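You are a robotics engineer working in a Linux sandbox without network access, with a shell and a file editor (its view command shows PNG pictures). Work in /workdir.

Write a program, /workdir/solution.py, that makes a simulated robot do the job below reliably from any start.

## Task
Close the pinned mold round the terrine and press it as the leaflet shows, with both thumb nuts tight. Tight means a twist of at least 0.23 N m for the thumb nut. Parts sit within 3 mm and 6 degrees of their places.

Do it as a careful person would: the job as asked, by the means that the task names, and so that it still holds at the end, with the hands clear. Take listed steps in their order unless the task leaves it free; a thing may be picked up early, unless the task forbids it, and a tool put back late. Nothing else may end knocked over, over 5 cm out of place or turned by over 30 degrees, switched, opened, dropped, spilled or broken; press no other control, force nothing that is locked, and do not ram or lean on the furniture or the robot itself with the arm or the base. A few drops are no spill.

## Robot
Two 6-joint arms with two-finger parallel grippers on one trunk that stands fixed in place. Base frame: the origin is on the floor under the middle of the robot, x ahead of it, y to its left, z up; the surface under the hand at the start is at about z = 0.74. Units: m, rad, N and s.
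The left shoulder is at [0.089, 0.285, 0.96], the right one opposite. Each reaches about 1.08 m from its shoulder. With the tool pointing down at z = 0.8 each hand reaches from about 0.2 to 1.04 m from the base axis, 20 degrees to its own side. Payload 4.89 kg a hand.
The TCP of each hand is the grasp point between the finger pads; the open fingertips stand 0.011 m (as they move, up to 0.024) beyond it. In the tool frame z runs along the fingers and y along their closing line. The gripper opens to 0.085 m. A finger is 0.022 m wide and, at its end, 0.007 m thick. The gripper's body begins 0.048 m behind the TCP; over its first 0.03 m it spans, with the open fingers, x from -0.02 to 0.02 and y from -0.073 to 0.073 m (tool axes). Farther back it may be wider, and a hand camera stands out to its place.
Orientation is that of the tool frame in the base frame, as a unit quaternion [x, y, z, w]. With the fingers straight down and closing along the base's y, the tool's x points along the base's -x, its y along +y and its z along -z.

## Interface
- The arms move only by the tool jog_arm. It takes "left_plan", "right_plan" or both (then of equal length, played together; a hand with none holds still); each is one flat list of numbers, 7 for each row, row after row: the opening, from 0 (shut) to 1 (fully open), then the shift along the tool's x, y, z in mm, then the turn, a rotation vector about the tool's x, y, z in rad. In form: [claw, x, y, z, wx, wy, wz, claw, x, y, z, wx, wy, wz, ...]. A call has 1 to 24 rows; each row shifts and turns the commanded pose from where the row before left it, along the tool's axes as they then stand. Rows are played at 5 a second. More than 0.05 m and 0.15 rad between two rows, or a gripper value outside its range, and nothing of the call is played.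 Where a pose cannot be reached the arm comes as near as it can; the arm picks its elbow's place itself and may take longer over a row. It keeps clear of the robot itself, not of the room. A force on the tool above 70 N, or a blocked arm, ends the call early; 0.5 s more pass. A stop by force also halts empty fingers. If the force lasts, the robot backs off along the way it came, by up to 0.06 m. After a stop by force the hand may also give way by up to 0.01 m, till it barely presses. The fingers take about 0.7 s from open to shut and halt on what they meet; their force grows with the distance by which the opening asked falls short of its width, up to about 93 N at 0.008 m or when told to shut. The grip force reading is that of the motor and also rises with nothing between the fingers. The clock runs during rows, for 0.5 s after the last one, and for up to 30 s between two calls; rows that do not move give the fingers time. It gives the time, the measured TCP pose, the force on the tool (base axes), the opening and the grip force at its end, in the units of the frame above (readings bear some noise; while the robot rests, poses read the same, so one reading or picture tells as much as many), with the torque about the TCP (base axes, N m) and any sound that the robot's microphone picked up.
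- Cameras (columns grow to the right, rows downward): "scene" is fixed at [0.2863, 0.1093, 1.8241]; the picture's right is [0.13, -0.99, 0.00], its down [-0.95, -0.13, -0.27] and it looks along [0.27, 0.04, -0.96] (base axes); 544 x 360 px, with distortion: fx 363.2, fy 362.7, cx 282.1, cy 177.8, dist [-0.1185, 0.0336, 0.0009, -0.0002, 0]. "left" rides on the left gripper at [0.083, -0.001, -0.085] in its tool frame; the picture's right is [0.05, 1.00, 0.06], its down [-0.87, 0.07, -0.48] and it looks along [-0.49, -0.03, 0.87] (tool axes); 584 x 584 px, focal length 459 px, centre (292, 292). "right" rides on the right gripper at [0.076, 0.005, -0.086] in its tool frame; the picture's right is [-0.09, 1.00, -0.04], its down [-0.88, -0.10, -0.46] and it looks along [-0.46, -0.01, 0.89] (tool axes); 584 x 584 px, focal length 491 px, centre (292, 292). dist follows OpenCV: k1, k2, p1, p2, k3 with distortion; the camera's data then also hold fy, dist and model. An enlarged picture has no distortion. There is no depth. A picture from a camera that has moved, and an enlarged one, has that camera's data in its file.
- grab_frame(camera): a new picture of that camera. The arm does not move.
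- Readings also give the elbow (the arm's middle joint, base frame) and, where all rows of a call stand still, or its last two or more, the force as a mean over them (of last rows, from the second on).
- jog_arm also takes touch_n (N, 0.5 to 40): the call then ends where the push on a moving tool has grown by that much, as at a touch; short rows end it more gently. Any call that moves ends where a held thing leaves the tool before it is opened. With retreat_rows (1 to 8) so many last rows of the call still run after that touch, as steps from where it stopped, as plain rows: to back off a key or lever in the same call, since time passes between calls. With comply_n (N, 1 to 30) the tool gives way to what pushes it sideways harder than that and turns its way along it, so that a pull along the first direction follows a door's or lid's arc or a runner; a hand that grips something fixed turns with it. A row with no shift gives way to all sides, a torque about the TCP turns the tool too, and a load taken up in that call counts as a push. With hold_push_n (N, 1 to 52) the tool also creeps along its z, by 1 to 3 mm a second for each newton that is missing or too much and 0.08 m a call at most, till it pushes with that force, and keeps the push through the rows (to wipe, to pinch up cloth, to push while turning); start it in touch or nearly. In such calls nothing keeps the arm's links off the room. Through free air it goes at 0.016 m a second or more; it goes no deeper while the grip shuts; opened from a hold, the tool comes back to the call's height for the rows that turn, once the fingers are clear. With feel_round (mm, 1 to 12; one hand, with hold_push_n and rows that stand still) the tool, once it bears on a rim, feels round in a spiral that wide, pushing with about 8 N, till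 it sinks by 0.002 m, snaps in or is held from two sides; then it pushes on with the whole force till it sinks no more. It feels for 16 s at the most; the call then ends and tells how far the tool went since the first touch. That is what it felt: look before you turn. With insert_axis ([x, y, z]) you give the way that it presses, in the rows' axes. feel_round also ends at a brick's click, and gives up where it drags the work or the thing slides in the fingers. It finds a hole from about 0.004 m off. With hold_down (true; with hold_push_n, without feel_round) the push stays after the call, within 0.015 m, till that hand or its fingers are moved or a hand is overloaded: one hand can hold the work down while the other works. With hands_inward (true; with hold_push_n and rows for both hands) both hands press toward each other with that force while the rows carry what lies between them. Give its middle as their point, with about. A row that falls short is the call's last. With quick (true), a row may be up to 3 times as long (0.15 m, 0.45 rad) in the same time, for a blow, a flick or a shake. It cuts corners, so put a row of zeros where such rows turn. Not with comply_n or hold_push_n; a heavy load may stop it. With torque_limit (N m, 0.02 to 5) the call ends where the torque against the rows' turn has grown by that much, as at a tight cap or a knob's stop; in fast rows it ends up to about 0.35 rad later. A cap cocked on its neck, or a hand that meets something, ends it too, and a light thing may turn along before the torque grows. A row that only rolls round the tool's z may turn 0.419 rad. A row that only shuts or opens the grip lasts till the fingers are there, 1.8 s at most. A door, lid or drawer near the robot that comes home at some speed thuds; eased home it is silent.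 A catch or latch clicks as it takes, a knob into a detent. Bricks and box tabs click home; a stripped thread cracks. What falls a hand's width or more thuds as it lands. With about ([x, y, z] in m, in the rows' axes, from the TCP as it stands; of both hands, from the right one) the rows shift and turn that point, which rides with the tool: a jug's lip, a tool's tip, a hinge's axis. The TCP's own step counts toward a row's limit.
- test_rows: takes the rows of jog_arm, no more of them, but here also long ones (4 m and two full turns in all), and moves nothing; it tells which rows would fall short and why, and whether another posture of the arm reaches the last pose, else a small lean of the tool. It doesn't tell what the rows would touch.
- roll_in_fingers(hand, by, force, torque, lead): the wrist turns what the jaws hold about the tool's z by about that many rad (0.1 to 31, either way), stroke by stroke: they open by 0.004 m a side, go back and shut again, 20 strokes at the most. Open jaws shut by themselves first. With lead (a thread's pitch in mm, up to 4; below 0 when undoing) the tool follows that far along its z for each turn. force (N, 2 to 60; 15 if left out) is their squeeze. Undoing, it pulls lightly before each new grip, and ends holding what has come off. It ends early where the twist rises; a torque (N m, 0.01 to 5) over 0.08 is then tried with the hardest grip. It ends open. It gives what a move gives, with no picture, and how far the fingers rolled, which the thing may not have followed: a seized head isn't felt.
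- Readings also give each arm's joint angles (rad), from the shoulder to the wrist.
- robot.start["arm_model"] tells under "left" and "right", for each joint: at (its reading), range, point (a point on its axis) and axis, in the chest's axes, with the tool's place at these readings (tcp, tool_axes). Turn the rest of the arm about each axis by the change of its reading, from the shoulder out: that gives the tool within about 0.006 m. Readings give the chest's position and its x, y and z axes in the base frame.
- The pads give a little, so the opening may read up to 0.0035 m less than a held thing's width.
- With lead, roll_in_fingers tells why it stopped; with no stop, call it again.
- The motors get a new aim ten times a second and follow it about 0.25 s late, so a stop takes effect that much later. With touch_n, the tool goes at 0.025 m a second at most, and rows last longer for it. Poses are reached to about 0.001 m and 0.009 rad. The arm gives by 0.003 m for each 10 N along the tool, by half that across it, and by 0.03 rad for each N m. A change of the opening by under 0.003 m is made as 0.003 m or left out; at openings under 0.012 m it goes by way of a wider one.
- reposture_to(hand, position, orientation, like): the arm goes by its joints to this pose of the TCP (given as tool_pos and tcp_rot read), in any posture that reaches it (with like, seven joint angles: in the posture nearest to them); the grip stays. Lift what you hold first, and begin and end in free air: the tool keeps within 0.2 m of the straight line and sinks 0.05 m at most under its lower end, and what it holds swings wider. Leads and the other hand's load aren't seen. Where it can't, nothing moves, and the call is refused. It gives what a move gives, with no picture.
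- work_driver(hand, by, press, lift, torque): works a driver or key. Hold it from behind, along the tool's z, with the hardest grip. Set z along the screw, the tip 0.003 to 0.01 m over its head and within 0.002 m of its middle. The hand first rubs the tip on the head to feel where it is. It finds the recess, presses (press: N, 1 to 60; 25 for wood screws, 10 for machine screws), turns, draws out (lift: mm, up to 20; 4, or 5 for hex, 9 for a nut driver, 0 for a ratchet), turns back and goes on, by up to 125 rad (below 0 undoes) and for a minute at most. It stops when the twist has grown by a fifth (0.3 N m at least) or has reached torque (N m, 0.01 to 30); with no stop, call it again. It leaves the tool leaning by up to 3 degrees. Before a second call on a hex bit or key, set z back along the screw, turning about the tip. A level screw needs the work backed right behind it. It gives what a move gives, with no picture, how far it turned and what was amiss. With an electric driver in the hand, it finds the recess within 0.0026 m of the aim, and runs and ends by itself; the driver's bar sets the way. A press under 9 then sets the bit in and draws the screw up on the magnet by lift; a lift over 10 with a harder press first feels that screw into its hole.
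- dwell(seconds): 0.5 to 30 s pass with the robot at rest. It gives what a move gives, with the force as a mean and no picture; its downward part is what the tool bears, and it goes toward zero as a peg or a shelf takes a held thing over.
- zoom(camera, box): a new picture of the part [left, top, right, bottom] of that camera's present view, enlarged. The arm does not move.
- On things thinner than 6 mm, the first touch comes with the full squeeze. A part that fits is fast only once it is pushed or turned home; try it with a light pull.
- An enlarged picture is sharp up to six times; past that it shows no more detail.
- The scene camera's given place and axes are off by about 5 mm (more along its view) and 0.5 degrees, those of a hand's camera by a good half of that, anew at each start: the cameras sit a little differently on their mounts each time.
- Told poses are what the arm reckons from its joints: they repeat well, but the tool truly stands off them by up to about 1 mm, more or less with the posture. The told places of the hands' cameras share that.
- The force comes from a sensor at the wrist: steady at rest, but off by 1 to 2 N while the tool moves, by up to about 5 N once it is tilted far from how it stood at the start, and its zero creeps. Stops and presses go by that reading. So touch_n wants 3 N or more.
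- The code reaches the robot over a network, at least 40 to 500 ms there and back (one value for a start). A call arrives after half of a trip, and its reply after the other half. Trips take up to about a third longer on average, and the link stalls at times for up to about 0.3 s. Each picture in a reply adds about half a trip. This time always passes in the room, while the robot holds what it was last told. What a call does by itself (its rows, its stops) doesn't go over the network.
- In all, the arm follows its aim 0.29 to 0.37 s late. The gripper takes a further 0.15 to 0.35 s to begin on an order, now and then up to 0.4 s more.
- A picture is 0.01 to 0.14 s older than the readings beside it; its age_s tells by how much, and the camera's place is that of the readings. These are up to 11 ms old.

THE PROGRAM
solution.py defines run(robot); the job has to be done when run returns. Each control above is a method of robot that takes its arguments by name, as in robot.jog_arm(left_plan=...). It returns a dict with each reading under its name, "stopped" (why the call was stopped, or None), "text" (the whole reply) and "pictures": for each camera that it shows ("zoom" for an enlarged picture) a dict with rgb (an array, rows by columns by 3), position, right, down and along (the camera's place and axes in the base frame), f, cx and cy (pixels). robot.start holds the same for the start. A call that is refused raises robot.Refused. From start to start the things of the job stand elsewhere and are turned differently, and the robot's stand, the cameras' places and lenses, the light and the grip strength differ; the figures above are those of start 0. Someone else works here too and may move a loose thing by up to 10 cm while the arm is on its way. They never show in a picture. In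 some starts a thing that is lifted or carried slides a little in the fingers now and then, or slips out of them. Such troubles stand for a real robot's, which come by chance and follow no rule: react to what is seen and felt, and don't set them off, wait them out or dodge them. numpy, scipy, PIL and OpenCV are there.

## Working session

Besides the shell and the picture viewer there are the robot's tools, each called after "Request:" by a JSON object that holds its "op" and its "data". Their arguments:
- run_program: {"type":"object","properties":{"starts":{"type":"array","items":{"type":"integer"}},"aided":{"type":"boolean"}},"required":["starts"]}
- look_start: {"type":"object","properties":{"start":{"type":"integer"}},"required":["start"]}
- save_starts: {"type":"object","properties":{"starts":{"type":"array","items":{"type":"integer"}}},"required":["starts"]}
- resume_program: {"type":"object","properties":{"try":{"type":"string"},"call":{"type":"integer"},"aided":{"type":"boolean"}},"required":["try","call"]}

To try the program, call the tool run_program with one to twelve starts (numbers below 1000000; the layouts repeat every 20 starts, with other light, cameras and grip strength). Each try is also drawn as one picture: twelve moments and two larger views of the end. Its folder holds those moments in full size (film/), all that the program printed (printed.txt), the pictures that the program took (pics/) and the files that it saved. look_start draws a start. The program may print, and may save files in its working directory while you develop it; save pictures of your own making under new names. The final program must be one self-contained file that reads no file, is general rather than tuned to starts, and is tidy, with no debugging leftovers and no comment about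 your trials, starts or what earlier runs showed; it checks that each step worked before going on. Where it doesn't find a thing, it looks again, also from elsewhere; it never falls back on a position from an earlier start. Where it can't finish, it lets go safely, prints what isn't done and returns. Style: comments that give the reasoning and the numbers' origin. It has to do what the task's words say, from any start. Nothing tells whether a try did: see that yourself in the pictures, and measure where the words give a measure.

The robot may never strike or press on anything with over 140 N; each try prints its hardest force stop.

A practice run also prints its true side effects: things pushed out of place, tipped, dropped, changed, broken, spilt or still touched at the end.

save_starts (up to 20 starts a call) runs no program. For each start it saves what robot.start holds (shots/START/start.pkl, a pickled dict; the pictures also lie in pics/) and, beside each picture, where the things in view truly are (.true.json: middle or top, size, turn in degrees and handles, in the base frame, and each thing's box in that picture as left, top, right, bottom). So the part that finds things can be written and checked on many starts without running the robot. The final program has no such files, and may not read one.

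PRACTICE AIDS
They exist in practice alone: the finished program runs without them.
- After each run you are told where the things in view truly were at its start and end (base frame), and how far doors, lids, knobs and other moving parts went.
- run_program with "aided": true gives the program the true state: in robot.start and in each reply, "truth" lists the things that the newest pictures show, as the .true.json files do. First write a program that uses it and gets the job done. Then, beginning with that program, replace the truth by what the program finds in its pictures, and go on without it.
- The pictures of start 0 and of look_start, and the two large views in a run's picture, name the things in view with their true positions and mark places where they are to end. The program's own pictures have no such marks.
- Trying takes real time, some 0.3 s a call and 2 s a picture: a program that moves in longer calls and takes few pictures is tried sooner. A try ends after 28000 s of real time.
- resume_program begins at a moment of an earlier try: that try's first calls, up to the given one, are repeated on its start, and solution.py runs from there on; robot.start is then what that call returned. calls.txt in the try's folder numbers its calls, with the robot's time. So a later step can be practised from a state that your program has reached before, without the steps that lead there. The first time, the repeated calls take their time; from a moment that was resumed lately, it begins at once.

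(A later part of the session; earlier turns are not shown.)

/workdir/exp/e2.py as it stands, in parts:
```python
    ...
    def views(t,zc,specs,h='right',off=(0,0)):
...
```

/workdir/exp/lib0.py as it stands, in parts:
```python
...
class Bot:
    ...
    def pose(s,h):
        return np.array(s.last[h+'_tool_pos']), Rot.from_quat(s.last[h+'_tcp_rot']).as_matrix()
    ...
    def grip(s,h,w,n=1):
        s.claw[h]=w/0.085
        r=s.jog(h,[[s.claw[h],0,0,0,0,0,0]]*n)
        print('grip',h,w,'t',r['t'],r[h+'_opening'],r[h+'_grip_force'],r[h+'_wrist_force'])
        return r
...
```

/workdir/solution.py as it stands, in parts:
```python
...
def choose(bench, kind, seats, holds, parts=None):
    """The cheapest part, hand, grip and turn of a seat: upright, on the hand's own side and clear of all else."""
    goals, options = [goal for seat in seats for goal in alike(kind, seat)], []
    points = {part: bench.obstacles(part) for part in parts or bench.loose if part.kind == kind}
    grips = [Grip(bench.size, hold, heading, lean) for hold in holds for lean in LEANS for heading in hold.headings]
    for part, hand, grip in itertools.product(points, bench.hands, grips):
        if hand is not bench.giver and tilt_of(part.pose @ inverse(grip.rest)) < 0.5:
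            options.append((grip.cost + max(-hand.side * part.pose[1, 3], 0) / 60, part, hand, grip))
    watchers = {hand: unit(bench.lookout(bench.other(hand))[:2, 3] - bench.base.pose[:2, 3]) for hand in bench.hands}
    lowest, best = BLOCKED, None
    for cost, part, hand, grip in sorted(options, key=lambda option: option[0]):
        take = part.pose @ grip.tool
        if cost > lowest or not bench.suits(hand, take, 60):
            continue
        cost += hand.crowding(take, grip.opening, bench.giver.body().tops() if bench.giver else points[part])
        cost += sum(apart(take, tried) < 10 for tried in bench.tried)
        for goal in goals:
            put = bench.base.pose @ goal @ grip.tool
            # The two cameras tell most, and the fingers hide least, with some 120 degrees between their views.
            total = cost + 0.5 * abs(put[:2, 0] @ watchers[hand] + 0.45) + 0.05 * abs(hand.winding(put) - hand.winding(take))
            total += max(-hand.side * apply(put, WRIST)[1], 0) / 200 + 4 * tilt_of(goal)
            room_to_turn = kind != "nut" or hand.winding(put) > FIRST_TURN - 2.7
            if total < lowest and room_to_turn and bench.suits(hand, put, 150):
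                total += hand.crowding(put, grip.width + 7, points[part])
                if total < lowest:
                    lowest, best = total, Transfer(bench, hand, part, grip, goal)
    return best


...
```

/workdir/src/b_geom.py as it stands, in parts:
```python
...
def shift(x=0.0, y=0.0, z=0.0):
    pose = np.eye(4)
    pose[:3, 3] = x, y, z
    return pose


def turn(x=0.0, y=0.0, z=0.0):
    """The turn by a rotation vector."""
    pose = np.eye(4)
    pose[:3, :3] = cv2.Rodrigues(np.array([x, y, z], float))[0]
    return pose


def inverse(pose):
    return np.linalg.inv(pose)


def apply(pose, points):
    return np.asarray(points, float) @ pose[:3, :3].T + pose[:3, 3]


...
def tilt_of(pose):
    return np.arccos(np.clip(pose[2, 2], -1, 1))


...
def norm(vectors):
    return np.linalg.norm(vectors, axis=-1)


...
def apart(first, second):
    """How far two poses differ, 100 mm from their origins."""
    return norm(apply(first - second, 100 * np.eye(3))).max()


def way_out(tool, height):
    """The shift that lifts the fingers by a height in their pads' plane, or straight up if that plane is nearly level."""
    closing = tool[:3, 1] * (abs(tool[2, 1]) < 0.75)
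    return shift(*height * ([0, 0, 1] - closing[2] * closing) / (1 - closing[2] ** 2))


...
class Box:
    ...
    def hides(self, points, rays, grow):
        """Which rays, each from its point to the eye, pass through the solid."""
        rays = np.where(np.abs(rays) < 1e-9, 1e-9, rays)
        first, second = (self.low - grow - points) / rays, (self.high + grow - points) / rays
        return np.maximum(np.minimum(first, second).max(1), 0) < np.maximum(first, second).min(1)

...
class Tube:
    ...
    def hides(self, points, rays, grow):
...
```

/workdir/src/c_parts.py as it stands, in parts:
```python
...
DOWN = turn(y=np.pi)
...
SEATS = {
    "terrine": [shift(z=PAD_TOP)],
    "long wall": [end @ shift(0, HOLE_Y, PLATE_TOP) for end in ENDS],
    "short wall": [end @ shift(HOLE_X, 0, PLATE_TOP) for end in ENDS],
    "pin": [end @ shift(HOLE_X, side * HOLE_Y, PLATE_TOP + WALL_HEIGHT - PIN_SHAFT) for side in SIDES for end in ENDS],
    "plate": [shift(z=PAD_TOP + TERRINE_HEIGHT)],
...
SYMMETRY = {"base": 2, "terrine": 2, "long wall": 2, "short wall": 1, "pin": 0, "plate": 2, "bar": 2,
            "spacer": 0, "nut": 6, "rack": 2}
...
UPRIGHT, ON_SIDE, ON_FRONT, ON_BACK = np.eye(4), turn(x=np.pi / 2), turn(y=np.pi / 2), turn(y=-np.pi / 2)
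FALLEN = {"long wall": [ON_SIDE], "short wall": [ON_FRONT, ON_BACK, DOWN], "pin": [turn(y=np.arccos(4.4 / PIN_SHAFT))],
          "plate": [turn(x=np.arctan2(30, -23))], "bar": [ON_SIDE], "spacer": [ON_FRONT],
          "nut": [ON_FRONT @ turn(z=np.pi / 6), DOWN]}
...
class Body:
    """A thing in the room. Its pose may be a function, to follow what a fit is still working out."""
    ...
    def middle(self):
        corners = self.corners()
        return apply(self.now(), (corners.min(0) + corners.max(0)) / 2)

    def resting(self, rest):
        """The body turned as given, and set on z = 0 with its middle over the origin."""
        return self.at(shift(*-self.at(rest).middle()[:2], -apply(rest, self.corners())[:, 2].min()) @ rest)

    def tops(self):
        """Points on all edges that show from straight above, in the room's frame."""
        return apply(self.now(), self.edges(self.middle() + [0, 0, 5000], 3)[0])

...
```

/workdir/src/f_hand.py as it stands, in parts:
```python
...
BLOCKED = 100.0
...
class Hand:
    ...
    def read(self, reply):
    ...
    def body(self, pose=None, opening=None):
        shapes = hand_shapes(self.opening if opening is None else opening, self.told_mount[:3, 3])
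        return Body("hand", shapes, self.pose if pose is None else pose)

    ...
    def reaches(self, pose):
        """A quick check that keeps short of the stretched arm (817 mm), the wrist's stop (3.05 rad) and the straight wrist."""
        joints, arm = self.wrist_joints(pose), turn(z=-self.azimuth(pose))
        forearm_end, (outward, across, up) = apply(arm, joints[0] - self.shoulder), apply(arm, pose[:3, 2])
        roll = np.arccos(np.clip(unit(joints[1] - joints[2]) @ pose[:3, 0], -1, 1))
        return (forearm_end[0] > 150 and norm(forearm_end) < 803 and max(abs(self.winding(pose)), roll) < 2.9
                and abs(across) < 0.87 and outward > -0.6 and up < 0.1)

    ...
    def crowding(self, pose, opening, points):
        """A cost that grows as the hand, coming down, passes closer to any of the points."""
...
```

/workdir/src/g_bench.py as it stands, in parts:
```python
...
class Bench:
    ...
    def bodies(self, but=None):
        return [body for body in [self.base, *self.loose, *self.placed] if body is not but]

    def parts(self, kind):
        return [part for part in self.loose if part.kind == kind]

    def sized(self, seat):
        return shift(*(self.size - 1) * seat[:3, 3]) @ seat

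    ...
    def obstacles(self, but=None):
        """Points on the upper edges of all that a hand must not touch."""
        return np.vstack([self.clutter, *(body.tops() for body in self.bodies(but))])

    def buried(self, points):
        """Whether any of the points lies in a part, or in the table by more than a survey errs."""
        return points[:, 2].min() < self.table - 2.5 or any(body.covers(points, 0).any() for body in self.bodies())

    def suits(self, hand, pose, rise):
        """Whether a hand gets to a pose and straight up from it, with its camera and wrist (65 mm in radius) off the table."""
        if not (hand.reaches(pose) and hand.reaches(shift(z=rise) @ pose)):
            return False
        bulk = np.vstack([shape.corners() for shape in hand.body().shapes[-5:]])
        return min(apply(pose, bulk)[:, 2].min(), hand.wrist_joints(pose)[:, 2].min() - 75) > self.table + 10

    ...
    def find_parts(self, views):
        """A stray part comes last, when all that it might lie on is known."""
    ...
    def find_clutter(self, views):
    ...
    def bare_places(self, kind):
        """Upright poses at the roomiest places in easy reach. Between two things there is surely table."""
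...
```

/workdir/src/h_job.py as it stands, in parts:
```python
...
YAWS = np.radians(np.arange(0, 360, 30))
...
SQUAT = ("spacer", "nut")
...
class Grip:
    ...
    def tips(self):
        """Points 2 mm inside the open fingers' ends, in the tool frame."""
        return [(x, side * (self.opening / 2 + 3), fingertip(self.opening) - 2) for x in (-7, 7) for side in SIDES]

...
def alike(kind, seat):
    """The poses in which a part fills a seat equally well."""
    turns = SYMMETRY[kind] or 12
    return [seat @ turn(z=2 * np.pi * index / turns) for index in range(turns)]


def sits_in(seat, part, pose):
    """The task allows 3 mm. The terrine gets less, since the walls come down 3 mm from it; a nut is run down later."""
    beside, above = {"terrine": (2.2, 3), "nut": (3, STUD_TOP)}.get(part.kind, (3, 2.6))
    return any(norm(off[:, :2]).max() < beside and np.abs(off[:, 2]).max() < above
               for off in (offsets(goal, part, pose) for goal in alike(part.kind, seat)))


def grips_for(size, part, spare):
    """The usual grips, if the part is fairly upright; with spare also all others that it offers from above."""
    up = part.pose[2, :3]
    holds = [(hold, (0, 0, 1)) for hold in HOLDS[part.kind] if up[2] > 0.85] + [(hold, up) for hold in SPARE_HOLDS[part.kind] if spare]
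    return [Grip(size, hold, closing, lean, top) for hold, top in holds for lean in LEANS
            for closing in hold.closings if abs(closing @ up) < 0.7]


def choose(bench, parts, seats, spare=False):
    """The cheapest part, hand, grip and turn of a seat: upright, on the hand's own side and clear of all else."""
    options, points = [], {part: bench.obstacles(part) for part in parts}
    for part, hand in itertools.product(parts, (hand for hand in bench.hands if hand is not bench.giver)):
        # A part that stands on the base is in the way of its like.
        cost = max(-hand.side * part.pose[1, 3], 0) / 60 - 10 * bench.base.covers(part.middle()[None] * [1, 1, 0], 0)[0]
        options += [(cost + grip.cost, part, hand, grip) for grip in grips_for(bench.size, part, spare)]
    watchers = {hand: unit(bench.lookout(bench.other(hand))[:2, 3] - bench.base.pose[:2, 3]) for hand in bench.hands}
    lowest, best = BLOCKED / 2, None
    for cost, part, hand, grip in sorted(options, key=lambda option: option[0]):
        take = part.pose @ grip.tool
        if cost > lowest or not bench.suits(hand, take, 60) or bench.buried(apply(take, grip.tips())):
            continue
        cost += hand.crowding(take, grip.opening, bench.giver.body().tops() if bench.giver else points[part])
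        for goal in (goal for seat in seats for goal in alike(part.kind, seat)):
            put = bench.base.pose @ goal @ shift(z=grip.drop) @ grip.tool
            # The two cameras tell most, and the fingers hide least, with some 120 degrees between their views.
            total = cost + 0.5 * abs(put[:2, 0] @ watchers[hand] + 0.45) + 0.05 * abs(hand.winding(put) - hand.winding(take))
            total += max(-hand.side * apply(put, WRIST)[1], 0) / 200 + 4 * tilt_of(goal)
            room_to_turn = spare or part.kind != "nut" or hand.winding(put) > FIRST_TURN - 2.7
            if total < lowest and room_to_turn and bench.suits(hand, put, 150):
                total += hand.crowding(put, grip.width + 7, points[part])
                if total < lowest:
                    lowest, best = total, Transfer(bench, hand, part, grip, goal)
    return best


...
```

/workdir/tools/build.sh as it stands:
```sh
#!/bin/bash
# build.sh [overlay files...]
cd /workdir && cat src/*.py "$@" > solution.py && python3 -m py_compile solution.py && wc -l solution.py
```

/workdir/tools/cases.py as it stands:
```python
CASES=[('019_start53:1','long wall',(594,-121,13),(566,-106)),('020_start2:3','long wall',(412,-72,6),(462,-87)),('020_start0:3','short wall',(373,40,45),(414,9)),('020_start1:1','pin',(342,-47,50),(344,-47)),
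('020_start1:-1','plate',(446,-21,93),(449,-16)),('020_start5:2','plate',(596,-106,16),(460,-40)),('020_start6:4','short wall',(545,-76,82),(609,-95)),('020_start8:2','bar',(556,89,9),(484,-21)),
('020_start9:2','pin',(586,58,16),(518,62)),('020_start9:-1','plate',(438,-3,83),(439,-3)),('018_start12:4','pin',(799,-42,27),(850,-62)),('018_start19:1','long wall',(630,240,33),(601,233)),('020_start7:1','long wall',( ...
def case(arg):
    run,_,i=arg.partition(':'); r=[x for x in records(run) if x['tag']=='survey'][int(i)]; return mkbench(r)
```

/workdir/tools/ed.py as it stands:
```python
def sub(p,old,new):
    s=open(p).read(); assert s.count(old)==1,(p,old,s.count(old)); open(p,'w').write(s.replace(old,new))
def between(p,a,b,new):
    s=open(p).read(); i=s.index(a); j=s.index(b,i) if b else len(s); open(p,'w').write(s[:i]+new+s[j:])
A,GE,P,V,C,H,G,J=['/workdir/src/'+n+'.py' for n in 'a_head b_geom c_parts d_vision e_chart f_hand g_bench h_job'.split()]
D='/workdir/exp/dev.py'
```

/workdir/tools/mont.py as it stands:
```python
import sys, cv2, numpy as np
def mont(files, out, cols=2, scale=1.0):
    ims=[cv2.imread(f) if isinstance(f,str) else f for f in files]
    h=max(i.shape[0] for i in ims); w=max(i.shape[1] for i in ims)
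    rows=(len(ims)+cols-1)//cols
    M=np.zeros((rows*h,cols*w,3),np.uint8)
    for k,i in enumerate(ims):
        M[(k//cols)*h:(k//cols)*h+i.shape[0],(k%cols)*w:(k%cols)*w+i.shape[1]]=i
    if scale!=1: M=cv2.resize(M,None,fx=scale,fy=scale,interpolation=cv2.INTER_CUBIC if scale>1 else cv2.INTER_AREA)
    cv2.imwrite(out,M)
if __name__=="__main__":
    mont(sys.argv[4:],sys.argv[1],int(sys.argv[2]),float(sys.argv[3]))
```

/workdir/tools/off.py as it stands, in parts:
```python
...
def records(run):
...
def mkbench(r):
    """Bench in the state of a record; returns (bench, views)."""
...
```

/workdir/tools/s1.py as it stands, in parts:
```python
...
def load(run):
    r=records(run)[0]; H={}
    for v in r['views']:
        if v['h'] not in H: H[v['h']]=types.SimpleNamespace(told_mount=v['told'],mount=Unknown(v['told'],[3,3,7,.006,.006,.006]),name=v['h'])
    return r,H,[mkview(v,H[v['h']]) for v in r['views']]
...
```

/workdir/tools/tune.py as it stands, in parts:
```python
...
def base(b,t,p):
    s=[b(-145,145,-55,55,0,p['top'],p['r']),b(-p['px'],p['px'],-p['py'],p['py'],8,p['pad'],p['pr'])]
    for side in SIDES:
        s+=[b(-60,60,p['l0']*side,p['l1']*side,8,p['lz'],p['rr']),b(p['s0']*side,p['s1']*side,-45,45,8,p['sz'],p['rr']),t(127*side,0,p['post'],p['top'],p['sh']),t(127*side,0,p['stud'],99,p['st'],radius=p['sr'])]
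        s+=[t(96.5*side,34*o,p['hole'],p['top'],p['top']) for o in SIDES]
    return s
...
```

```bash
cd /workdir && for f in tools/off.py tools/cases.py tools/fp.py tools/pl.py tools/sm.py tools/lg.sh exp/dev.py exp/drop2.py exp/drop.py; do echo "### $f"; cat $f; done
```

```text
### tools/off.py
import sys, pickle, glob, time, os
for f in sorted(glob.glob('/workdir/src/*.py')): exec(compile(open(f).read(),f,'exec'))
sys.path.insert(0,'/workdir/tools')
from mont import mont
np.set_printoptions(precision=2,suppress=True,linewidth=200)
class FakeHand:
    def __init__(s,start,h):
        T=shift(*1000*np.array(start[h+'_tool_pos'])); T[:3,:3]=Rotation.from_quat(start[h+'_tcp_rot']).as_matrix()
        s.told_mount=inverse(T)@camera_pose(start['pictures'][h]); s.mount=Unknown(s.told_mount,[3,3,7,.006,.006,.006]); s.opening=85.1; s.name=h
def draw(view,lines,zoom=1):
    im=cv2.resize(view.rgb[...,::-1],None,fx=zoom,fy=zoom,interpolation=cv2.INTER_CUBIC)
    im=np.clip(im*min(2.0,110/np.median(im)),0,255).astype(np.uint8)
    for l in lines:
        if l.view is view:
            for p,w in zip(l.pixels(),l.support()): cv2.circle(im,tuple(np.round(((p+.5)*zoom-.5)*8).astype(int)),7,(0,255,0) if w>0.4 else (0,0,255),-1,cv2.LINE_AA,3)
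    return im
import json, types
def records(run):
    d=f'/workdir/runs/{run}'
    files=dict(zip([int(l.split()[0]) for l in open(d+'/calls.txt') if 'zoom' in l],sorted(glob.glob(d+'/pics/*_zoom.png'),key=lambda f:(len(f),f))))
    out=[]
    with open(d+'/rec.pkl','rb') as f:
        while True:
            try: r=pickle.load(f)
            except EOFError: break
            for v in r['views']: v['file']=files.get(v['n'])
            r['run']=run; out.append(r)
    return out
def mkview(v,hand=None):
    H=hand or types.SimpleNamespace(told_mount=v['told'],mount=Unknown(v['mount'],[3,3,7,.006,.006,.006]),name=v['h'])
    H.opening=v['opening']
    V=View(dict(v['pic'],rgb=cv2.imread(v['file'])[...,::-1]),H); V.error=Unknown(v['error'],0); V.truth=v['truth']; V.rgb=cv2.imread(v['file'])[...,::-1]
    return V

class FakeRobot:
    Refused=KeyError
    def __init__(s): s.start=pickle.load(open('/workdir/shots/0/start.pkl','rb'))
def mkbench(r):
    """Bench in the state of a record; returns (bench, views)."""
    B=Bench(FakeRobot()); H={h.name:h for h in B.hands}
    for v in r['views']:
        h=H[v['h']]; h.told_mount=v['told']; h.mount=Unknown(v['mount'],[3,3,7,.006,.006,.006])
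    views=[mkview(v,H[v['h']]) for v in r['views']]
    if r.get('base') is not None:
        B.set_base(r['size'],r['base']); B.table=r['table']
        B.loose=[Body(k,B.shapes[k],p) for k,p in r['loose']]; B.placed=[Body(k,B.shapes[k],p) for k,p in r['placed']]
    if 'clutter' in r: B.clutter=r['clutter']
    return B,views
### tools/cases.py
CASES=[('019_start53:1','long wall',(594,-121,13),(566,-106)),('020_start2:3','long wall',(412,-72,6),(462,-87)),('020_start0:3','short wall',(373,40,45),(414,9)),('020_start1:1','pin',(342,-47,50),(344,-47)),
('020_start1:-1','plate',(446,-21,93),(449,-16)),('020_start5:2','plate',(596,-106,16),(460,-40)),('020_start6:4','short wall',(545,-76,82),(609,-95)),('020_start8:2','bar',(556,89,9),(484,-21)),
('020_start9:2','pin',(586,58,16),(518,62)),('020_start9:-1','plate',(438,-3,83),(439,-3)),('018_start12:4','pin',(799,-42,27),(850,-62)),('018_start19:1','long wall',(630,240,33),(601,233)),('020_start7:1','long wall',(530,153,8),(480,47))]
def case(arg):
    run,_,i=arg.partition(':'); r=[x for x in records(run) if x['tag']=='survey'][int(i)]; return mkbench(r)
### tools/fp.py
"""Offline find_parts on survey records: run[:index]; lists accepted parts and the best rejected ones."""
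exec(open('/workdir/tools/off.py').read())
_ref=Bench.refine; SC={}
def ref(s,part,*a):
    L=_ref(s,part,*a); SC[part]=match(L); part.n=len(L); return L
Bench.refine=ref
def show(p,B): m=p.middle(); return f"{'F' if tilt_of(p.pose)>1 else ''}({m[0]:.0f},{m[1]:.0f},{m[2]-B.table:.0f}){100*SC[p]:.0f}/{p.n}"
def surveyed(arg):
    run,_,i=arg.partition(':'); R=[x for x in records(run) if x['tag']=='survey']; r=R[int(i or -1)]; B,views=mkbench(r); B.loose=[] if r is R[0] else [Body(k,B.shapes[k],p) for k,p in R[0]['loose']]; SC.clear()
    B.find_parts(views[::2]); return B,views,r
if sys.argv[0].endswith('fp.py'):
  for arg in sys.argv[1:]:
    t0=time.time(); B,views,r=surveyed(arg); print('==',arg,len(B.loose),round(time.time()-t0))
    for k in STOCK:
        acc=[p for p in B.loose if p.kind==k]; rej=sorted([p for p in SC if p.kind==k and p not in acc and B.has_room(p)],key=SC.get)[::-1]
        alt=sorted([p for p in SC if p.kind==k and any(norm(p.middle()[:2]-q.middle()[:2])<40 and abs(p.pose[2,:3]@q.pose[2,:3]-1)>.3 for q in acc)],key=SC.get)[::-1]
        if k=='terrine' or len(acc)<STOCK[k] or any(tilt_of(p.pose)>1 or SC[p]<.6 for p in acc): print('  ',k[:5],*[show(p,B) for p in acc],'| rej',*[show(p,B) for p in rej[:1]])
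### tools/pl.py
"""Offline planning on survey records."""
import sys; args=sys.argv[1:]; sys.argv=['x']
exec(open('/workdir/tools/fp.py').read())
def d(B,T):
    if T is None: return 'None'
    take,put=T.part.pose@T.grip.tool,B.base.pose@T.goal@T.grip.tool; pts=B.obstacles(T.part)
    return f"{T.hand.name[0]}{np.degrees(tilt_of(take@DOWN)):.0f}>{np.degrees(tilt_of(put@DOWN)):.0f} at{(T.grip.tool@T.grip.pinch)[:3,3].round().astype(int)} c{T.hand.crowding(take,T.grip.opening,pts)}/{T.hand.crowding(put,T.grip.width+7,pts)} w{apply(put,WRIST)[:2].round().astype(int)}"
for arg in args:
    B,views,r=surveyed(arg); print('==',arg); allp=list(B.loose)
    for p in allp:
        if tilt_of(p.pose)<1 and not (p.kind=='bar' and '72' in arg): continue
        kind=p.kind; seat=dict(STEPS)[kind][0]; seat=shift(*(B.size-1)*seat[:3,3])@seat; t0=time.time()
        B.loose=[q for q in allp if q is p or q.kind!=kind]; s=show(p,B)
        if kind in PASSING_HOLDS:
            meetings=[inverse(B.base.pose)@shift(520,0,B.table+300)@turn(z=y) for y in ANY_WAY]
            T=choose(B,kind,meetings[:12//(SYMMETRY[kind] or 12)],PASSING_HOLDS[kind]); s+=' '+d(B,T)
            if T:
                old=p.pose; p.pose=B.base.pose@T.goal; T.hand.pose=p.pose@T.grip.tool; T.hand.opening=T.grip.width; B.giver=T.hand
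                s+=' then '+d(B,choose(B,kind,[seat],HOLDS[kind])); B.giver=None; p.pose=old
        else:
            pl=B.bare_places(kind); pl+=[q@shift(z=6)@turn(z=y)@turn(y=.5) for q in pl for y in ANY_WAY[::3] if kind!='bar']; T=choose(B,kind,[inverse(B.base.pose)@q for q in pl],HOLDS[kind]+DETOUR_HOLDS[kind]); s+=f' {len(pl)} places '+d(B,T)+(f' to {(B.base.pose@T.goal)[:2,3]} {np.degrees(yaw_of(B.base.pose@T.goal)):.0f}' if T else '')
        print('  ',kind[:5],s,f'{time.time()-t0:.0f}s')
### tools/sm.py
import sys,re
for run in sys.argv[1:]:
    out=[]; 
    for l in open(f'/workdir/runs/{run}/log.txt'):
        m=re.match(r'\[ *([\d.]+) #(\d+)\] *(.*)',l)
        if not m: continue
        n,t=m[2],m[3]
        if t.startswith('CHOOSE'):
            k=re.match(r'CHOOSE (\w\w\w).*?\] (l|r)\w+ lean (\d+)',t); out.append(f'{k[1]}{k[2].upper()}{k[3] if k[3]!="0" else ""}')
        elif t.startswith('lowered'): out[-1]+='v'
        elif t.startswith('measure'): out[-1]+='.'
        elif t.startswith('SETBACK'): out.append(f'<#{n} {t[8:60]}>')
        elif t.startswith('SURVEY'): out.append('S'+t.split()[1])
        elif t.startswith('TIGHTEN'): out.append('T')
        elif t.startswith('TEXT roll'): out[-1]+='!' if 'rose' in t else 'r'
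        elif 'heard' in t: out.append(f'(#{n} '+t.split('heard: ')[1][:12]+')')
        elif t.startswith(('REFUSED','DEVERR')): out.append(f'#{n}'+t[:7])
    print(run,' '.join(out))
### tools/lg.sh
#!/bin/bash
# lg.sh run from to [grep-v pattern]
awk -v a=$2 -v b=$3 '{n=$0; sub(/^[^#]*#/,"",n); sub(/\].*/,"",n); if (n+0>=a && n+0<=b) print}' /workdir/runs/$1/log.txt | sed -e 's/; the commanded pose.*//' -e 's/stopped in //' -e 's/the force on the tool changed by as much as was asked/touch/' -e 's/  */ /g' -e 's/\[ /[/g' -e 's/\. / /g' -e 's/\.\]/]/g' -e 's/^\[[0-9.]* /[/' | grep -Ev "${4:-XXXX}"
### exp/dev.py


# ======================= DEV OVERLAY (never in the final file) =======================
import pickle, time, traceback
np.set_printoptions(precision=2, suppress=True, linewidth=200)
KINDS = {'terrine press base': 'base', 'pork terrine': 'terrine', 'long mold wall': 'long wall', 'short mold wall': 'short wall',
         'mold pin': 'pin', 'pressing plate': 'plate', 'press bar': 'bar', 'press spacer': 'spacer', 'thumb nut': 'nut'}
DEV = dict(n=0, t=0, truth=None, log=open('log.txt', 'w'), lines=[], pics=[], goal=np.eye(4), r=None)
def log(*a):
    print(f"[{DEV['t']:6.1f} #{DEV['n']}]", *a, file=DEV['log'], flush=True)
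def p6(T):
    return f"{T[:3, 3].round(1)} {(rotvec(T) * 1000).round(0)}"
class Spy:
    def __init__(s, robot): s._r = robot; s.start = robot.start; s.Refused = robot.Refused
    def __getattr__(s, name):
        def call(**kw):
            try: r = getattr(s._r, name)(**kw)
            except s.Refused as e:
                log('REFUSED', name, e); raise
            DEV['n'] += 1; DEV['t'] = r.get('t', DEV['t'])
            if 'left_wrist_force' in r: DEV['r'] = r
            if r.get('truth'): DEV['truth'] = r['truth']
            if name == 'zoom':
                DEV['pic'] = dict(n=DEV['n'], pic=dict(r['pictures']['zoom'], rgb=None), truth=r.get('truth'))
            if r.get('stopped') and 'as much as was asked' not in r['stopped']: log('  STOP', name, r['stopped'])
            extra = [l for l in r['text'].split('\n') if not l.startswith(('t:', 'left_', 'right_', 'chest', 'left joints', 'right joints')) and l != 'every row is in reach' and l != r.get('stopped')]
            if extra and name != 'zoom': log('  TEXT', name, ' | '.join(extra)[:400])
            return r
        return call
def wrapm(cls, name, after=None, before=None):
    f = getattr(cls, name)
    def g(self, *a, **k):
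        b = before(self, *a, **k) if before else None
        t0 = time.process_time(); r = None
        try:
            r = f(self, *a, **k)
            return r
        finally:
            DEV['cpu'] = time.process_time() - t0
            try:
                if after: after(self, r, b, *a, **k)
            except Exception: log('DEVERR', traceback.format_exc()[-300:])
    setattr(cls, name, g)
wrapm(Setback, '__init__', lambda s, r, b, *a: log('SETBACK', *a))
def drawv(view, lines):
    im = np.clip(view.rgb[..., ::-1] * min(1.6, 120 / np.median(view.rgb)), 0, 255).astype(np.uint8).copy()
    for l in lines:
        if l.view is view:
            for p, w in zip(l.pixels(), l.support()):
                cv2.circle(im, tuple(int(q) for q in np.round(p * 8)), 6, (0, 255, 0) if w > 0.4 else (0, 0, 255), -1, cv2.LINE_AA, 3)
    return im
_fit = fit
def fit(lines, *a, **k):
    DEV['lines'] = lines
    return _fit(lines, *a, **k)
_match = match
def match(lines):
    m = _match(lines); DEV.setdefault('m', []).append(round(m, 2)); return m
def vrec(v): return dict(v.rec, h=v.hand.name, opening=v.opening, told=v.hand.told_mount, mount=v.hand.mount(), error=v.error())
def record(**k):
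    with open('rec.pkl', 'ab') as f: pickle.dump(k, f)
def _vi(s, r, b, pic, hand): s.rec = DEV['pic']
wrapm(View, '__init__', _vi)
wrapm(Bench, '__init__', lambda s, *a: DEV.update(job=s))
def snap(tag, views=None, **more):
    draw = views is None
    views = views or list(dict.fromkeys(l.view for l in DEV['lines'])); J = DEV['job']
    record(tag=tag, n=DEV['n'], views=[vrec(v) for v in views], size=J.size, table=J.table, base=J.base.pose if J.base else None,
           bodies=[(b.kind, b.now()) for b in dict.fromkeys(l.body for l in DEV['lines'])], mounts=[h.mount() for h in J.hands], told=[h.told_mount for h in J.hands],
           placed=[(b.kind, b.now()) for b in J.placed], loose=[(b.kind, b.now()) for b in J.loose], **more)
    if views and draw:
        cv2.imwrite(f"o{DEV['n']:03d}_{tag.replace(' ', '')}.jpg", np.hstack([cv2.resize(drawv(v, DEV['lines']), (584, 584)) for v in views[:6]]))
def matches():
    return ' '.join(f"{l.body.kind[:2]}{len(l.points)}:{_match([l]):.2f}" for l in DEV['lines'])
def force(h): return np.array(DEV['r'][h.name + '_wrist_force']).round(1)
def _moved(self, r, b, *poses, **k):
    e = poses[-1].copy(); d = self.pose @ inverse(e); d[:3, 3] = self.pose[:3, 3] - e[:3, 3]
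    log('   ', 'feel' if 'force' in k else 'go', self.name[0], self.pose[:3, 3].round(0), 'err', p6(d), 'F', force(self), 'w', round(self.opening, 1), 'TOUCH' if r else '')
wrapm(Hand, 'go', _moved); wrapm(Hand, 'feel', _moved)
wrapm(Hand, 'open_to', lambda s, r, b, w: log('    open_to', round(w, 1), '->', round(s.opening, 1), 'F', force(s)))
def _cal(s, r, b, *a):
    log('CAL size', round(s.size, 4), 'base', p6(s.base.pose), [h.mount.offset[:3] for h in s.hands], matches()); snap('cal')
wrapm(Bench, 'calibrate', _cal)
wrapm(Bench, 'sweep', lambda s, r, b: DEV.update(sweep=r))
def _sv(s, r, b):
    log('SURVEY', len(s.loose), 'loose', len(s.clutter), 'clutter', 'cpu', round(DEV['cpu']), ' '.join(f'{p.kind[:5]}{p.pose[:3, 3].round(0) - [0, 0, round(s.table)]}' for p in s.loose)); snap('survey', DEV.pop('sweep'), clutter=s.clutter)
wrapm(Bench, 'survey', _sv)
def _co(s, *a):
    DEV['goal'] = s.goal
    log('CHOOSE', s.part.kind, s.part.pose[:3, 3].round(0), s.hand.name, 'lean', round(180 - np.degrees(tilt_of(s.grip.tool))), 'at', s.grip.tool[:3, 3].round(0), 'goal', s.goal[:3, 3].round(0))
wrapm(Transfer, 'grasp', None, _co)
def _ref(s, r, b, *a, **k):
    part = s.part
    log('  confirm', part.kind, p6(inverse(b) @ part.pose), 'z', round(part.pose[2, 3] - s.bench.table, 1), matches()); snap('r' + part.kind, before=b)
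wrapm(Transfer, 'confirm', _ref, lambda s, *a, **k: s.part.pose.copy())
def _exa(s, r, b, hand, part, pose, *a):
    r = pose() if r is None else r
    d = pose.after @ inverse(b[1]) @ r @ inverse(pose.after)
    log('  measure' if hand.load else '  INSPECT', part.kind, 'dbase', p6(inverse(b[0]) @ s.base.pose), 'dpart', p6(d),
        'OFF', p6(inverse(s.base.pose @ DEV['goal']) @ (hand.pose if hand.load else s.base.pose) @ r), matches(), DEV['m'][:5])
    snap(('m' if hand.load else 'i') + part.kind, before=b, after=r, pivot=inverse(pose.after), spread=pose.spread, goal=DEV['goal'])
def _exb(s, hand, part, pose, *a):
    DEV['m'] = []; return s.base.pose.copy(), pose()
wrapm(Bench, 'examine', _exa, _exb)
wrapm(Transfer, 'lower', lambda s, r, b, *a: log('   lowered', a, np.array(s.held_off())))
wrapm(Transfer, 'start_thread', lambda s, r, b, *a: log('   THREAD', r, np.array(s.held_off())))
_tighten = tighten
def tighten(bench, kind, seat):
    DEV['goal'] = seat; log('TIGHTEN'); return _tighten(bench, kind, seat)
_run = run
def run(robot):
    try: _run(Spy(robot))
    except Exception:
        log(traceback.format_exc()); print(traceback.format_exc()[-400:])
    print('time', DEV['t'], 'calls', DEV['n'])
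### exp/drop2.py

# ======================= drop experiment: on the way and over the mold =======================
_put_in = Transfer.put_in; _fit_part = fit_part; SEEN = collections.Counter(); NOW = {}
def put_in(s):
    b, h, kind = s.bench, s.hand, s.part.kind
    if NOW.pop('drop', False):
        rng = NOW['rng']; u = rng.random(); start, goal = b.aloft(h, h.pose), b.aloft(h, s.over_goal())
        if u < 0.6:
            h.go(start); rows = h.rows([goal], 48, 0.148); at = int(len(rows) * rng.uniform(0.55, 1))
            for row in rows[at:]: row[0] = min((s.grip.width + 9) / FULL_OPENING, 1)
            h.load = None; h.play(rows[:at + 3])
        else:
            b.travel(h, goal)
            if u > 0.85: h.approach(s.over_goal(height=b.size * ENTRY[kind] + 35))
        log('DROP', kind, round(u, 2), h.pose[:3, 3].round()); h.load = None; h.open_to(s.grip.width + 9); h.go(b.aloft(h, h.pose))
        raise Setback('test drop ' + kind)
    _put_in(s)
Transfer.put_in = put_in
def fit_part(bench, kind, seat):
    key = kind, *seat[:2, 3].round(); SEEN[key] += 1
    if 'rng' not in NOW:
        NOW['rng'] = np.random.default_rng(int(bench.size * 1e5)); NOW['first'] = NOW['rng'].choice([2, 4, 6, 9])
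    if SEEN[key] == 1 and len(SEEN) >= NOW['first']: NOW['drop'] = NOW['rng'].random() < (0.4 if kind == 'pin' else 0.7)
    if SEEN[key] > 3:
        log('SETBACK GIVEUP', kind)
        if kind == 'pin': return
        raise RuntimeError('gave up')
    _fit_part(bench, kind, seat)
### exp/drop.py

# ======================= drop experiment =======================
_take = Transfer.take; COUNT = collections.Counter()
def take(s):
    _take(s); b, h, kind = s.bench, s.hand, s.part.kind
    COUNT[kind] += 1; rng = np.random.default_rng(int(b.size * 1e5) + len(kind))
    if COUNT[kind] == {'long wall': rng.integers(1, 3), 'short wall': rng.integers(1, 3), 'pin': rng.integers(1, 5), 'spacer': 1}.get(kind):
        top = b.aloft(h, h.pose); a = {'long wall': 0.3, 'pin': 0.1, 'spacer': 0.6}.get(kind, 0) * rng.choice([-1, 1])
        h.go(top); h.go(shift(z=20) @ top @ turn(x=a))
        if kind == 'long wall': h.feel(shift(z=-70) @ h.pose, step=5, force=6)
        log('DROP', kind); load, h.load = h.load, None; h.open_to(s.grip.width + 8); h.go(top)
        raise Setback('test drop ' + kind)
Transfer.take = take
```

```bash
cd /workdir && python3 - <<'E'
exec(open('tools/ed.py').read())
sub(J,"""        cost += hand.crowding(take, grip.opening, bench.giver.body().tops() if bench.giver else points[part])
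""","""        cost += sum(apart(take, tried) < 10 for tried in bench.tried)
        cost += hand.crowding(take, grip.opening, bench.giver.body().tops() if bench.giver else points[part])
""")
E
cat > tools/cs.py <<'E'
"""Offline find_parts + planning on the saved surveys with lost parts."""
exec(open('/workdir/tools/off.py').read()); exec(open('/workdir/tools/cases.py').read())
def d(B,T):
    if T is None: return 'None'
    take,put=T.part.pose@T.grip.tool,B.base.pose@T.goal@T.grip.tool; pts=B.obstacles(T.part)
    return f"{T.hand.name[0]}{np.degrees(tilt_of(take@DOWN)):.0f}>{np.degrees(tilt_of(put@DOWN)):.0f} at{(T.grip.tool@T.grip.pinch)[:3,3].round().astype(int)} c{T.hand.crowding(take,T.grip.opening,pts)}"
def plan(B,kind):
    n=sum(b.kind==kind for b in B.placed); seat=B.sized(SEATS[kind][n]); s=''
    for p in B.parts(kind):
        if sits_in(B.base.pose@seat,p,p.pose): return 'seated'
    meetings=[inverse(B.base.pose)@shift(520,0,B.table+300)@turn(z=y) for y in YAWS]
    fallen=[p for p in B.parts(kind) if tilt_of(p.pose)>1 and kind not in SQUAT]
    T=choose(B,fallen,meetings[:12//(SYMMETRY[kind] or 12)],spare=True)
    if T:
        p=T.part; old=p.pose; s='give '+d(B,T); p.pose=B.base.pose@T.goal; T.hand.pose=p.pose@T.grip.tool; T.hand.opening=T.grip.width; B.giver=T.hand
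        s+=' then '+d(B,choose(B,[p],[seat])); B.giver=None; p.pose=old; return s
    T=choose(B,B.parts(kind),[seat])
    if T: return f'direct {T.part.middle()[:2].round()} '+d(B,T)
    if not B.parts(kind): return 'nothing'
    rests=[turn(y=0.5)]*(kind in SQUAT)+FALLEN.get(kind,[])[:2]
    poses=[UPRIGHT]+[turn(z=yaw)@B.parts(kind)[0].resting(rest).pose for rest in rests for yaw in YAWS[::3]]
    places=[inverse(B.base.pose)@place@pose for place in B.bare_places(kind) for pose in poses]
    T=choose(B,B.parts(kind),places,spare=True)
    return f'detour {len(places)} '+d(B,T)+(f' tilt {np.degrees(tilt_of(T.goal)):.0f}' if T else '')
def solved(i):
    arg,kind,true,drop=CASES[i]; B,views=case(arg)
    run,_,j=arg.partition(':'); R=[x for x in records(run) if x['tag']=='survey']
    B.stands=[p[:2,3] for k,p in R[0]['loose']]+[B.base.pose[:2,3]]
    B.loose=[p for p in B.loose if p.kind!=kind or any(k==kind and norm(q[:2,3]-p.pose[:2,3])<10 for k,q in R[0]['loose'])]
    B.stray=Body(kind,B.shapes[kind],shift(*drop,B.table+150))
    B.find_parts(views[::2]); return B,views
if __name__=='__main__' and sys.argv[0].endswith('cs.py'):
  for i in map(int,sys.argv[1:]):
    arg,kind,true,drop=CASES[i]; t0=time.process_time(); B,views=solved(i); t1=time.process_time(); B.find_clutter(views)
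    p=B.loose[-1]; m=p.middle()-[0,0,B.table]; t2=time.process_time()
    print(i,arg,kind,true,'->',p.kind[:5],m.round(),f'tilt {np.degrees(tilt_of(p.pose)):.0f}',len(B.loose)+len(B.placed),f'{t1-t0:.0f}s |',plan(B,kind),f'{time.process_time()-t2:.0f}s',flush=True)
E
export OMP_NUM_THREADS=1 OPENBLAS_NUM_THREADS=1; (timeout 560 python3 tools/cs.py 0 2 4 > /tmp/c0.txt 2>&1 &) ; timeout 560 python3 tools/cs.py 1 3 5 2>&1 | tail -20; cat /tmp/c0.txt | tail -20
```

```text
1 020_start2:3 long wall (412, -72, 6) -> long  [412. -71.   6.] tilt 89 16 106s | give r32>90 at[94  0 15] c2 then l0>0 at[ 0  0 54] c0 1s
3 020_start1:1 pin (342, -47, 50) -> pin [343. -47.  50.] tilt 0 16 45s | seated 0s
5 020_start5:2 plate (596, -106, 16) -> plate [ 595. -106.   16.] tilt 127 16 74s | detour 180 None 1s
0 019_start53:1 long wall (594, -121, 13) -> long  [ 594. -120.   13.] tilt 77 16 113s | give r13>90 at[-102    0   15] c0.3 then l0>0 at[ 0  0 56] c0 1s
2 020_start0:3 short wall (373, 40, 45) -> short [433.  71.  79.] tilt 76 16 89s | give l0>76 at[-10   0  15] c0 then r10>10 at[ 6 35 57] c0 1s
```

```bash
cd /workdir && export OMP_NUM_THREADS=1 OPENBLAS_NUM_THREADS=1; (timeout 560 python3 tools/cs.py 6 8 10 12 > /tmp/c0.txt 2>&1 &) ; timeout 560 python3 tools/cs.py 7 9 11 2>&1 | tail -20; sleep 45; cat /tmp/c0.txt | tail -20
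```

```text
7 020_start8:2 bar (556, 89, 9) -> bar [556.  89.  12.] tilt 90 16 131s | give l0>90 at[84  0  6] c0 then r0>0 at[0 0 7] c0 0s
9 020_start9:-1 plate (438, -3, 83) -> plate [437.  -3.  81.] tilt 0 16 86s | seated 0s
11 018_start19:1 long wall (630, 240, 33) -> long  [629. 239.  32.] tilt 19 16 112s | direct [655. 195.] l0>0 at[ 0  0 60] c2 1s
6 020_start6:4 short wall (545, -76, 82) -> short [545. -76.  81.] tilt 84 16 87s | give r4>84 at[ 0 34 46] c0 then l20>20 at[  6 -34  56] c0 1s
8 020_start9:2 pin (586, 58, 16) -> pin [585.  58.  15.] tilt 86 16 42s | direct [728.  22.] l1>0 at[ 0  0 78] c0 2s
10 018_start12:4 pin (799, -42, 27) -> pin [797. -41.  30.] tilt 117 16 45s | give r32>85 at[ 0  0 32] c0.3 then l0>0 at[ 0  0 82] c0 1s
12 020_start7:1 long wall (530, 153, 8) -> long  [529. 153.   8.] tilt 85 16 121s | give l5>90 at[48  0 33] c0.3 then r0>0 at[ 0  0 59] c0 0s
```

```bash
cd /workdir && export OMP_NUM_THREADS=1 OPENBLAS_NUM_THREADS=1; cat >> tools/cs.py <<'E'
def cached(i):
    f=f'/tmp/case{i}.pkl'
    if not os.path.exists(f):
        B,views=solved(i); B.find_clutter(views); pickle.dump(([(p.kind,p.pose) for p in B.loose],B.clutter,B.marks,B.stands),open(f,'wb'))
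    B,views=case(CASES[i][0]); L,B.clutter,B.marks,B.stands=pickle.load(open(f,'rb')); B.loose=[Body(k,B.shapes[k],p) for k,p in L]
    return B
def why(B,part,seats):
    C=collections.Counter(); pts=B.obstacles(part)
    for h in B.hands:
        for g in grips_for(B.size,part,True):
            take=part.pose@g.tool
            if not h.reaches(take): C[h.name[0],'reach']+=1
            elif not B.suits(h,take,60): C[h.name[0],'suits']+=1
            elif B.buried(apply(take,g.tips())): C[h.name[0],'buried']+=1
            elif h.crowding(take,g.opening,pts)>=BLOCKED: C[h.name[0],'crowd']+=1
            elif not any(B.suits(h,B.base.pose@s@g.tool,150) for q in seats for s in alike(part.kind,q)): C[h.name[0],'put']+=1
            else: C[h.name[0],'ok']+=1
    print(dict(C))
def meet(B): return [inverse(B.base.pose)@shift(520,0,B.table+300)@turn(z=y) for y in YAWS]
E
cat > /tmp/w.py <<'E'
exec(open('/workdir/tools/cs.py').read())
for i in map(int,sys.argv[1:]):
    B=cached(i); p=B.loose[-1]; print(i,p.kind,(inverse(B.base.pose)@p.pose).round(2)[:3].tolist()); why(B,p,meet(B))
E
(python3 /tmp/w.py 8 11 > /tmp/c0.txt 2>&1 &); python3 /tmp/w.py 5; sleep 100; cat /tmp/c0.txt
```

```text
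5 plate [[-1.0, 0.03, 0.05, -66.88], [0.05, 0.6, 0.8, -149.99], [-0.01, 0.8, -0.6, 27.03]]
{('l', 'buried'): 112, ('r', 'buried'): 112}
8 pin [[-0.06, -0.38, -0.92, 198.7], [0.02, -0.92, 0.38, -7.97], [-1.0, 0.01, 0.06, 12.08]]
{('l', 'crowd'): 24, ('l', 'put'): 15, ('l', 'reach'): 3, ('r', 'crowd'): 24, ('r', 'put'): 18}
11 long wall [[0.81, -0.55, 0.19, 324.45], [0.58, 0.77, -0.26, 13.36], [-0.0, 0.32, 0.95, 1.01]]
{('l', 'buried'): 36, ('l', 'ok'): 70, ('l', 'crowd'): 6, ('r', 'reach'): 82, ('r', 'ok'): 12, ('r', 'suits'): 4, ('r', 'crowd'): 2, ('r', 'buried'): 12}
```

```bash
cd /workdir && export OMP_NUM_THREADS=1 OPENBLAS_NUM_THREADS=1; python3 - <<'E'
exec(open('tools/ed.py').read())
between(G,"    def buried(self","    def suits(",'''    def buried(self, tool, tips):
        """Whether fingertips would come down through a part, or into the table by more than a survey errs."""
        low, high = apply(tool, tips), apply(way_out(tool, 150) @ tool, tips)
        return low[:, 2].min() < self.table - 2.5 or any(body.hides(low, high, 0).any() for body in self.bodies())

''')
sub(J,"bench.buried(apply(take, grip.tips()))","bench.buried(take, grip.tips())")
sub('/workdir/tools/cs.py',"B.buried(apply(take,g.tips()))","B.buried(take,g.tips())")
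E
cat > /tmp/w.py <<'E'
exec(open('/workdir/tools/cs.py').read())
for i in map(int,sys.argv[1:]):
    B=cached(i); p=B.loose[-1]; why(B,p,meet(B)); B.loose=[q for q in B.loose if q is p or q.kind!=p.kind]; t0=time.time(); print(i,p.kind,plan(B,p.kind),round(time.time()-t0))
E
python3 /tmp/w.py 5 8 11
```

```text
{('l', 'crowd'): 50, ('l', 'buried'): 56, ('l', 'ok'): 6, ('r', 'crowd'): 44, ('r', 'buried'): 56, ('r', 'ok'): 12}
5 plate give r41>90 at[-48  22   4] c0.7 then l0>0 at[ 0  0 27] c0 1
{('l', 'crowd'): 24, ('l', 'put'): 15, ('l', 'reach'): 3, ('r', 'crowd'): 24, ('r', 'put'): 18}
8 pin detour 30 l10>32 at[ 0  0 45] c0.7 tilt 86 3
{('l', 'buried'): 36, ('l', 'ok'): 70, ('l', 'crowd'): 6, ('r', 'reach'): 82, ('r', 'ok'): 12, ('r', 'suits'): 4, ('r', 'crowd'): 2, ('r', 'buried'): 12}
11 long wall direct [629. 239.] l19>0 at[ 0  0 60] c0 0
```

```bash
cd /workdir && export OMP_NUM_THREADS=1 OPENBLAS_NUM_THREADS=1; cat > tools/first.py <<'E'
exec(open('/workdir/tools/cs.py').read())
for run in sys.argv[1:]:
    r=[x for x in records(run) if x['tag']=='survey'][0]; B,views=mkbench(r); old=B.loose; B.loose=[]; t0=time.process_time(); B.find_parts(views[::2])
    bad=[(p.kind,p.middle().round()) for p in old if not any(q.kind==p.kind and norm(q.middle()-p.middle())<4 for q in B.loose)]
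    new=[(p.kind,p.middle().round(),round(np.degrees(tilt_of(p.pose)))) for p in B.loose if tilt_of(p.pose)>.2 or not any(q.kind==p.kind and norm(q.middle()-p.middle())<4 for q in old)]
    print(run,len(old),len(B.loose),round(time.process_time()-t0),bad,new,flush=True)
E
ls runs | grep -E '^01[569]' | tr '\n' ' '; (timeout 570 python3 tools/first.py $(ls runs | grep ^016) > /tmp/c0.txt 2>&1 &) ; timeout 570 python3 tools/first.py $(ls runs | grep ^019) 2>&1 | tail; cat /tmp/c0.txt | tail
```

```text
015_start42 015_start46 015_start48 015_start49 015_start52 015_start57 016_start40 016_start41 016_start43 016_start44 016_start45 016_start47 016_start69 016_start72 019_start50 019_start51 019_start53 019_start54 019_start55 019_start58 019_start59 019_start92 019_start50 16 16 45 [] []
019_start51 16 16 45 [] []
019_start53 16 16 44 [] []
019_start54 16 16 48 [] []
019_start55 16 16 44 [] []
019_start58 16 16 45 [] []
019_start59 16 16 47 [] []
019_start92 16 16 44 [] []
016_start40 16 16 48 [] []
016_start41 16 16 44 [('terrine', array([ 774., -445.,  782.]))] [('terrine', array([ 764., -442.,  782.]), 3)]
016_start43 16 16 45 [] []
016_start44 16 16 44 [] []
016_start45 16 16 46 [] []
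016_start47 16 16 45 [] []
016_start69 16 16 45 [] []
016_start72 15 16 44 [] [('terrine', array([ 504., -336.,  781.]), 1)]
```

```bash
cd /workdir && sed -i "s/^        raise Setback('test drop ' + kind)/        b.stray = s.part.at(h.pose @ inverse(s.grip.tool)); raise Setback('test drop ' + kind)/" exp/drop2.py exp/drop.py && tools/build.sh exp/dev.py exp/drop2.py && python3 -m pyflakes solution.py 2>/dev/null | head
```

```text
1760 solution.py
```

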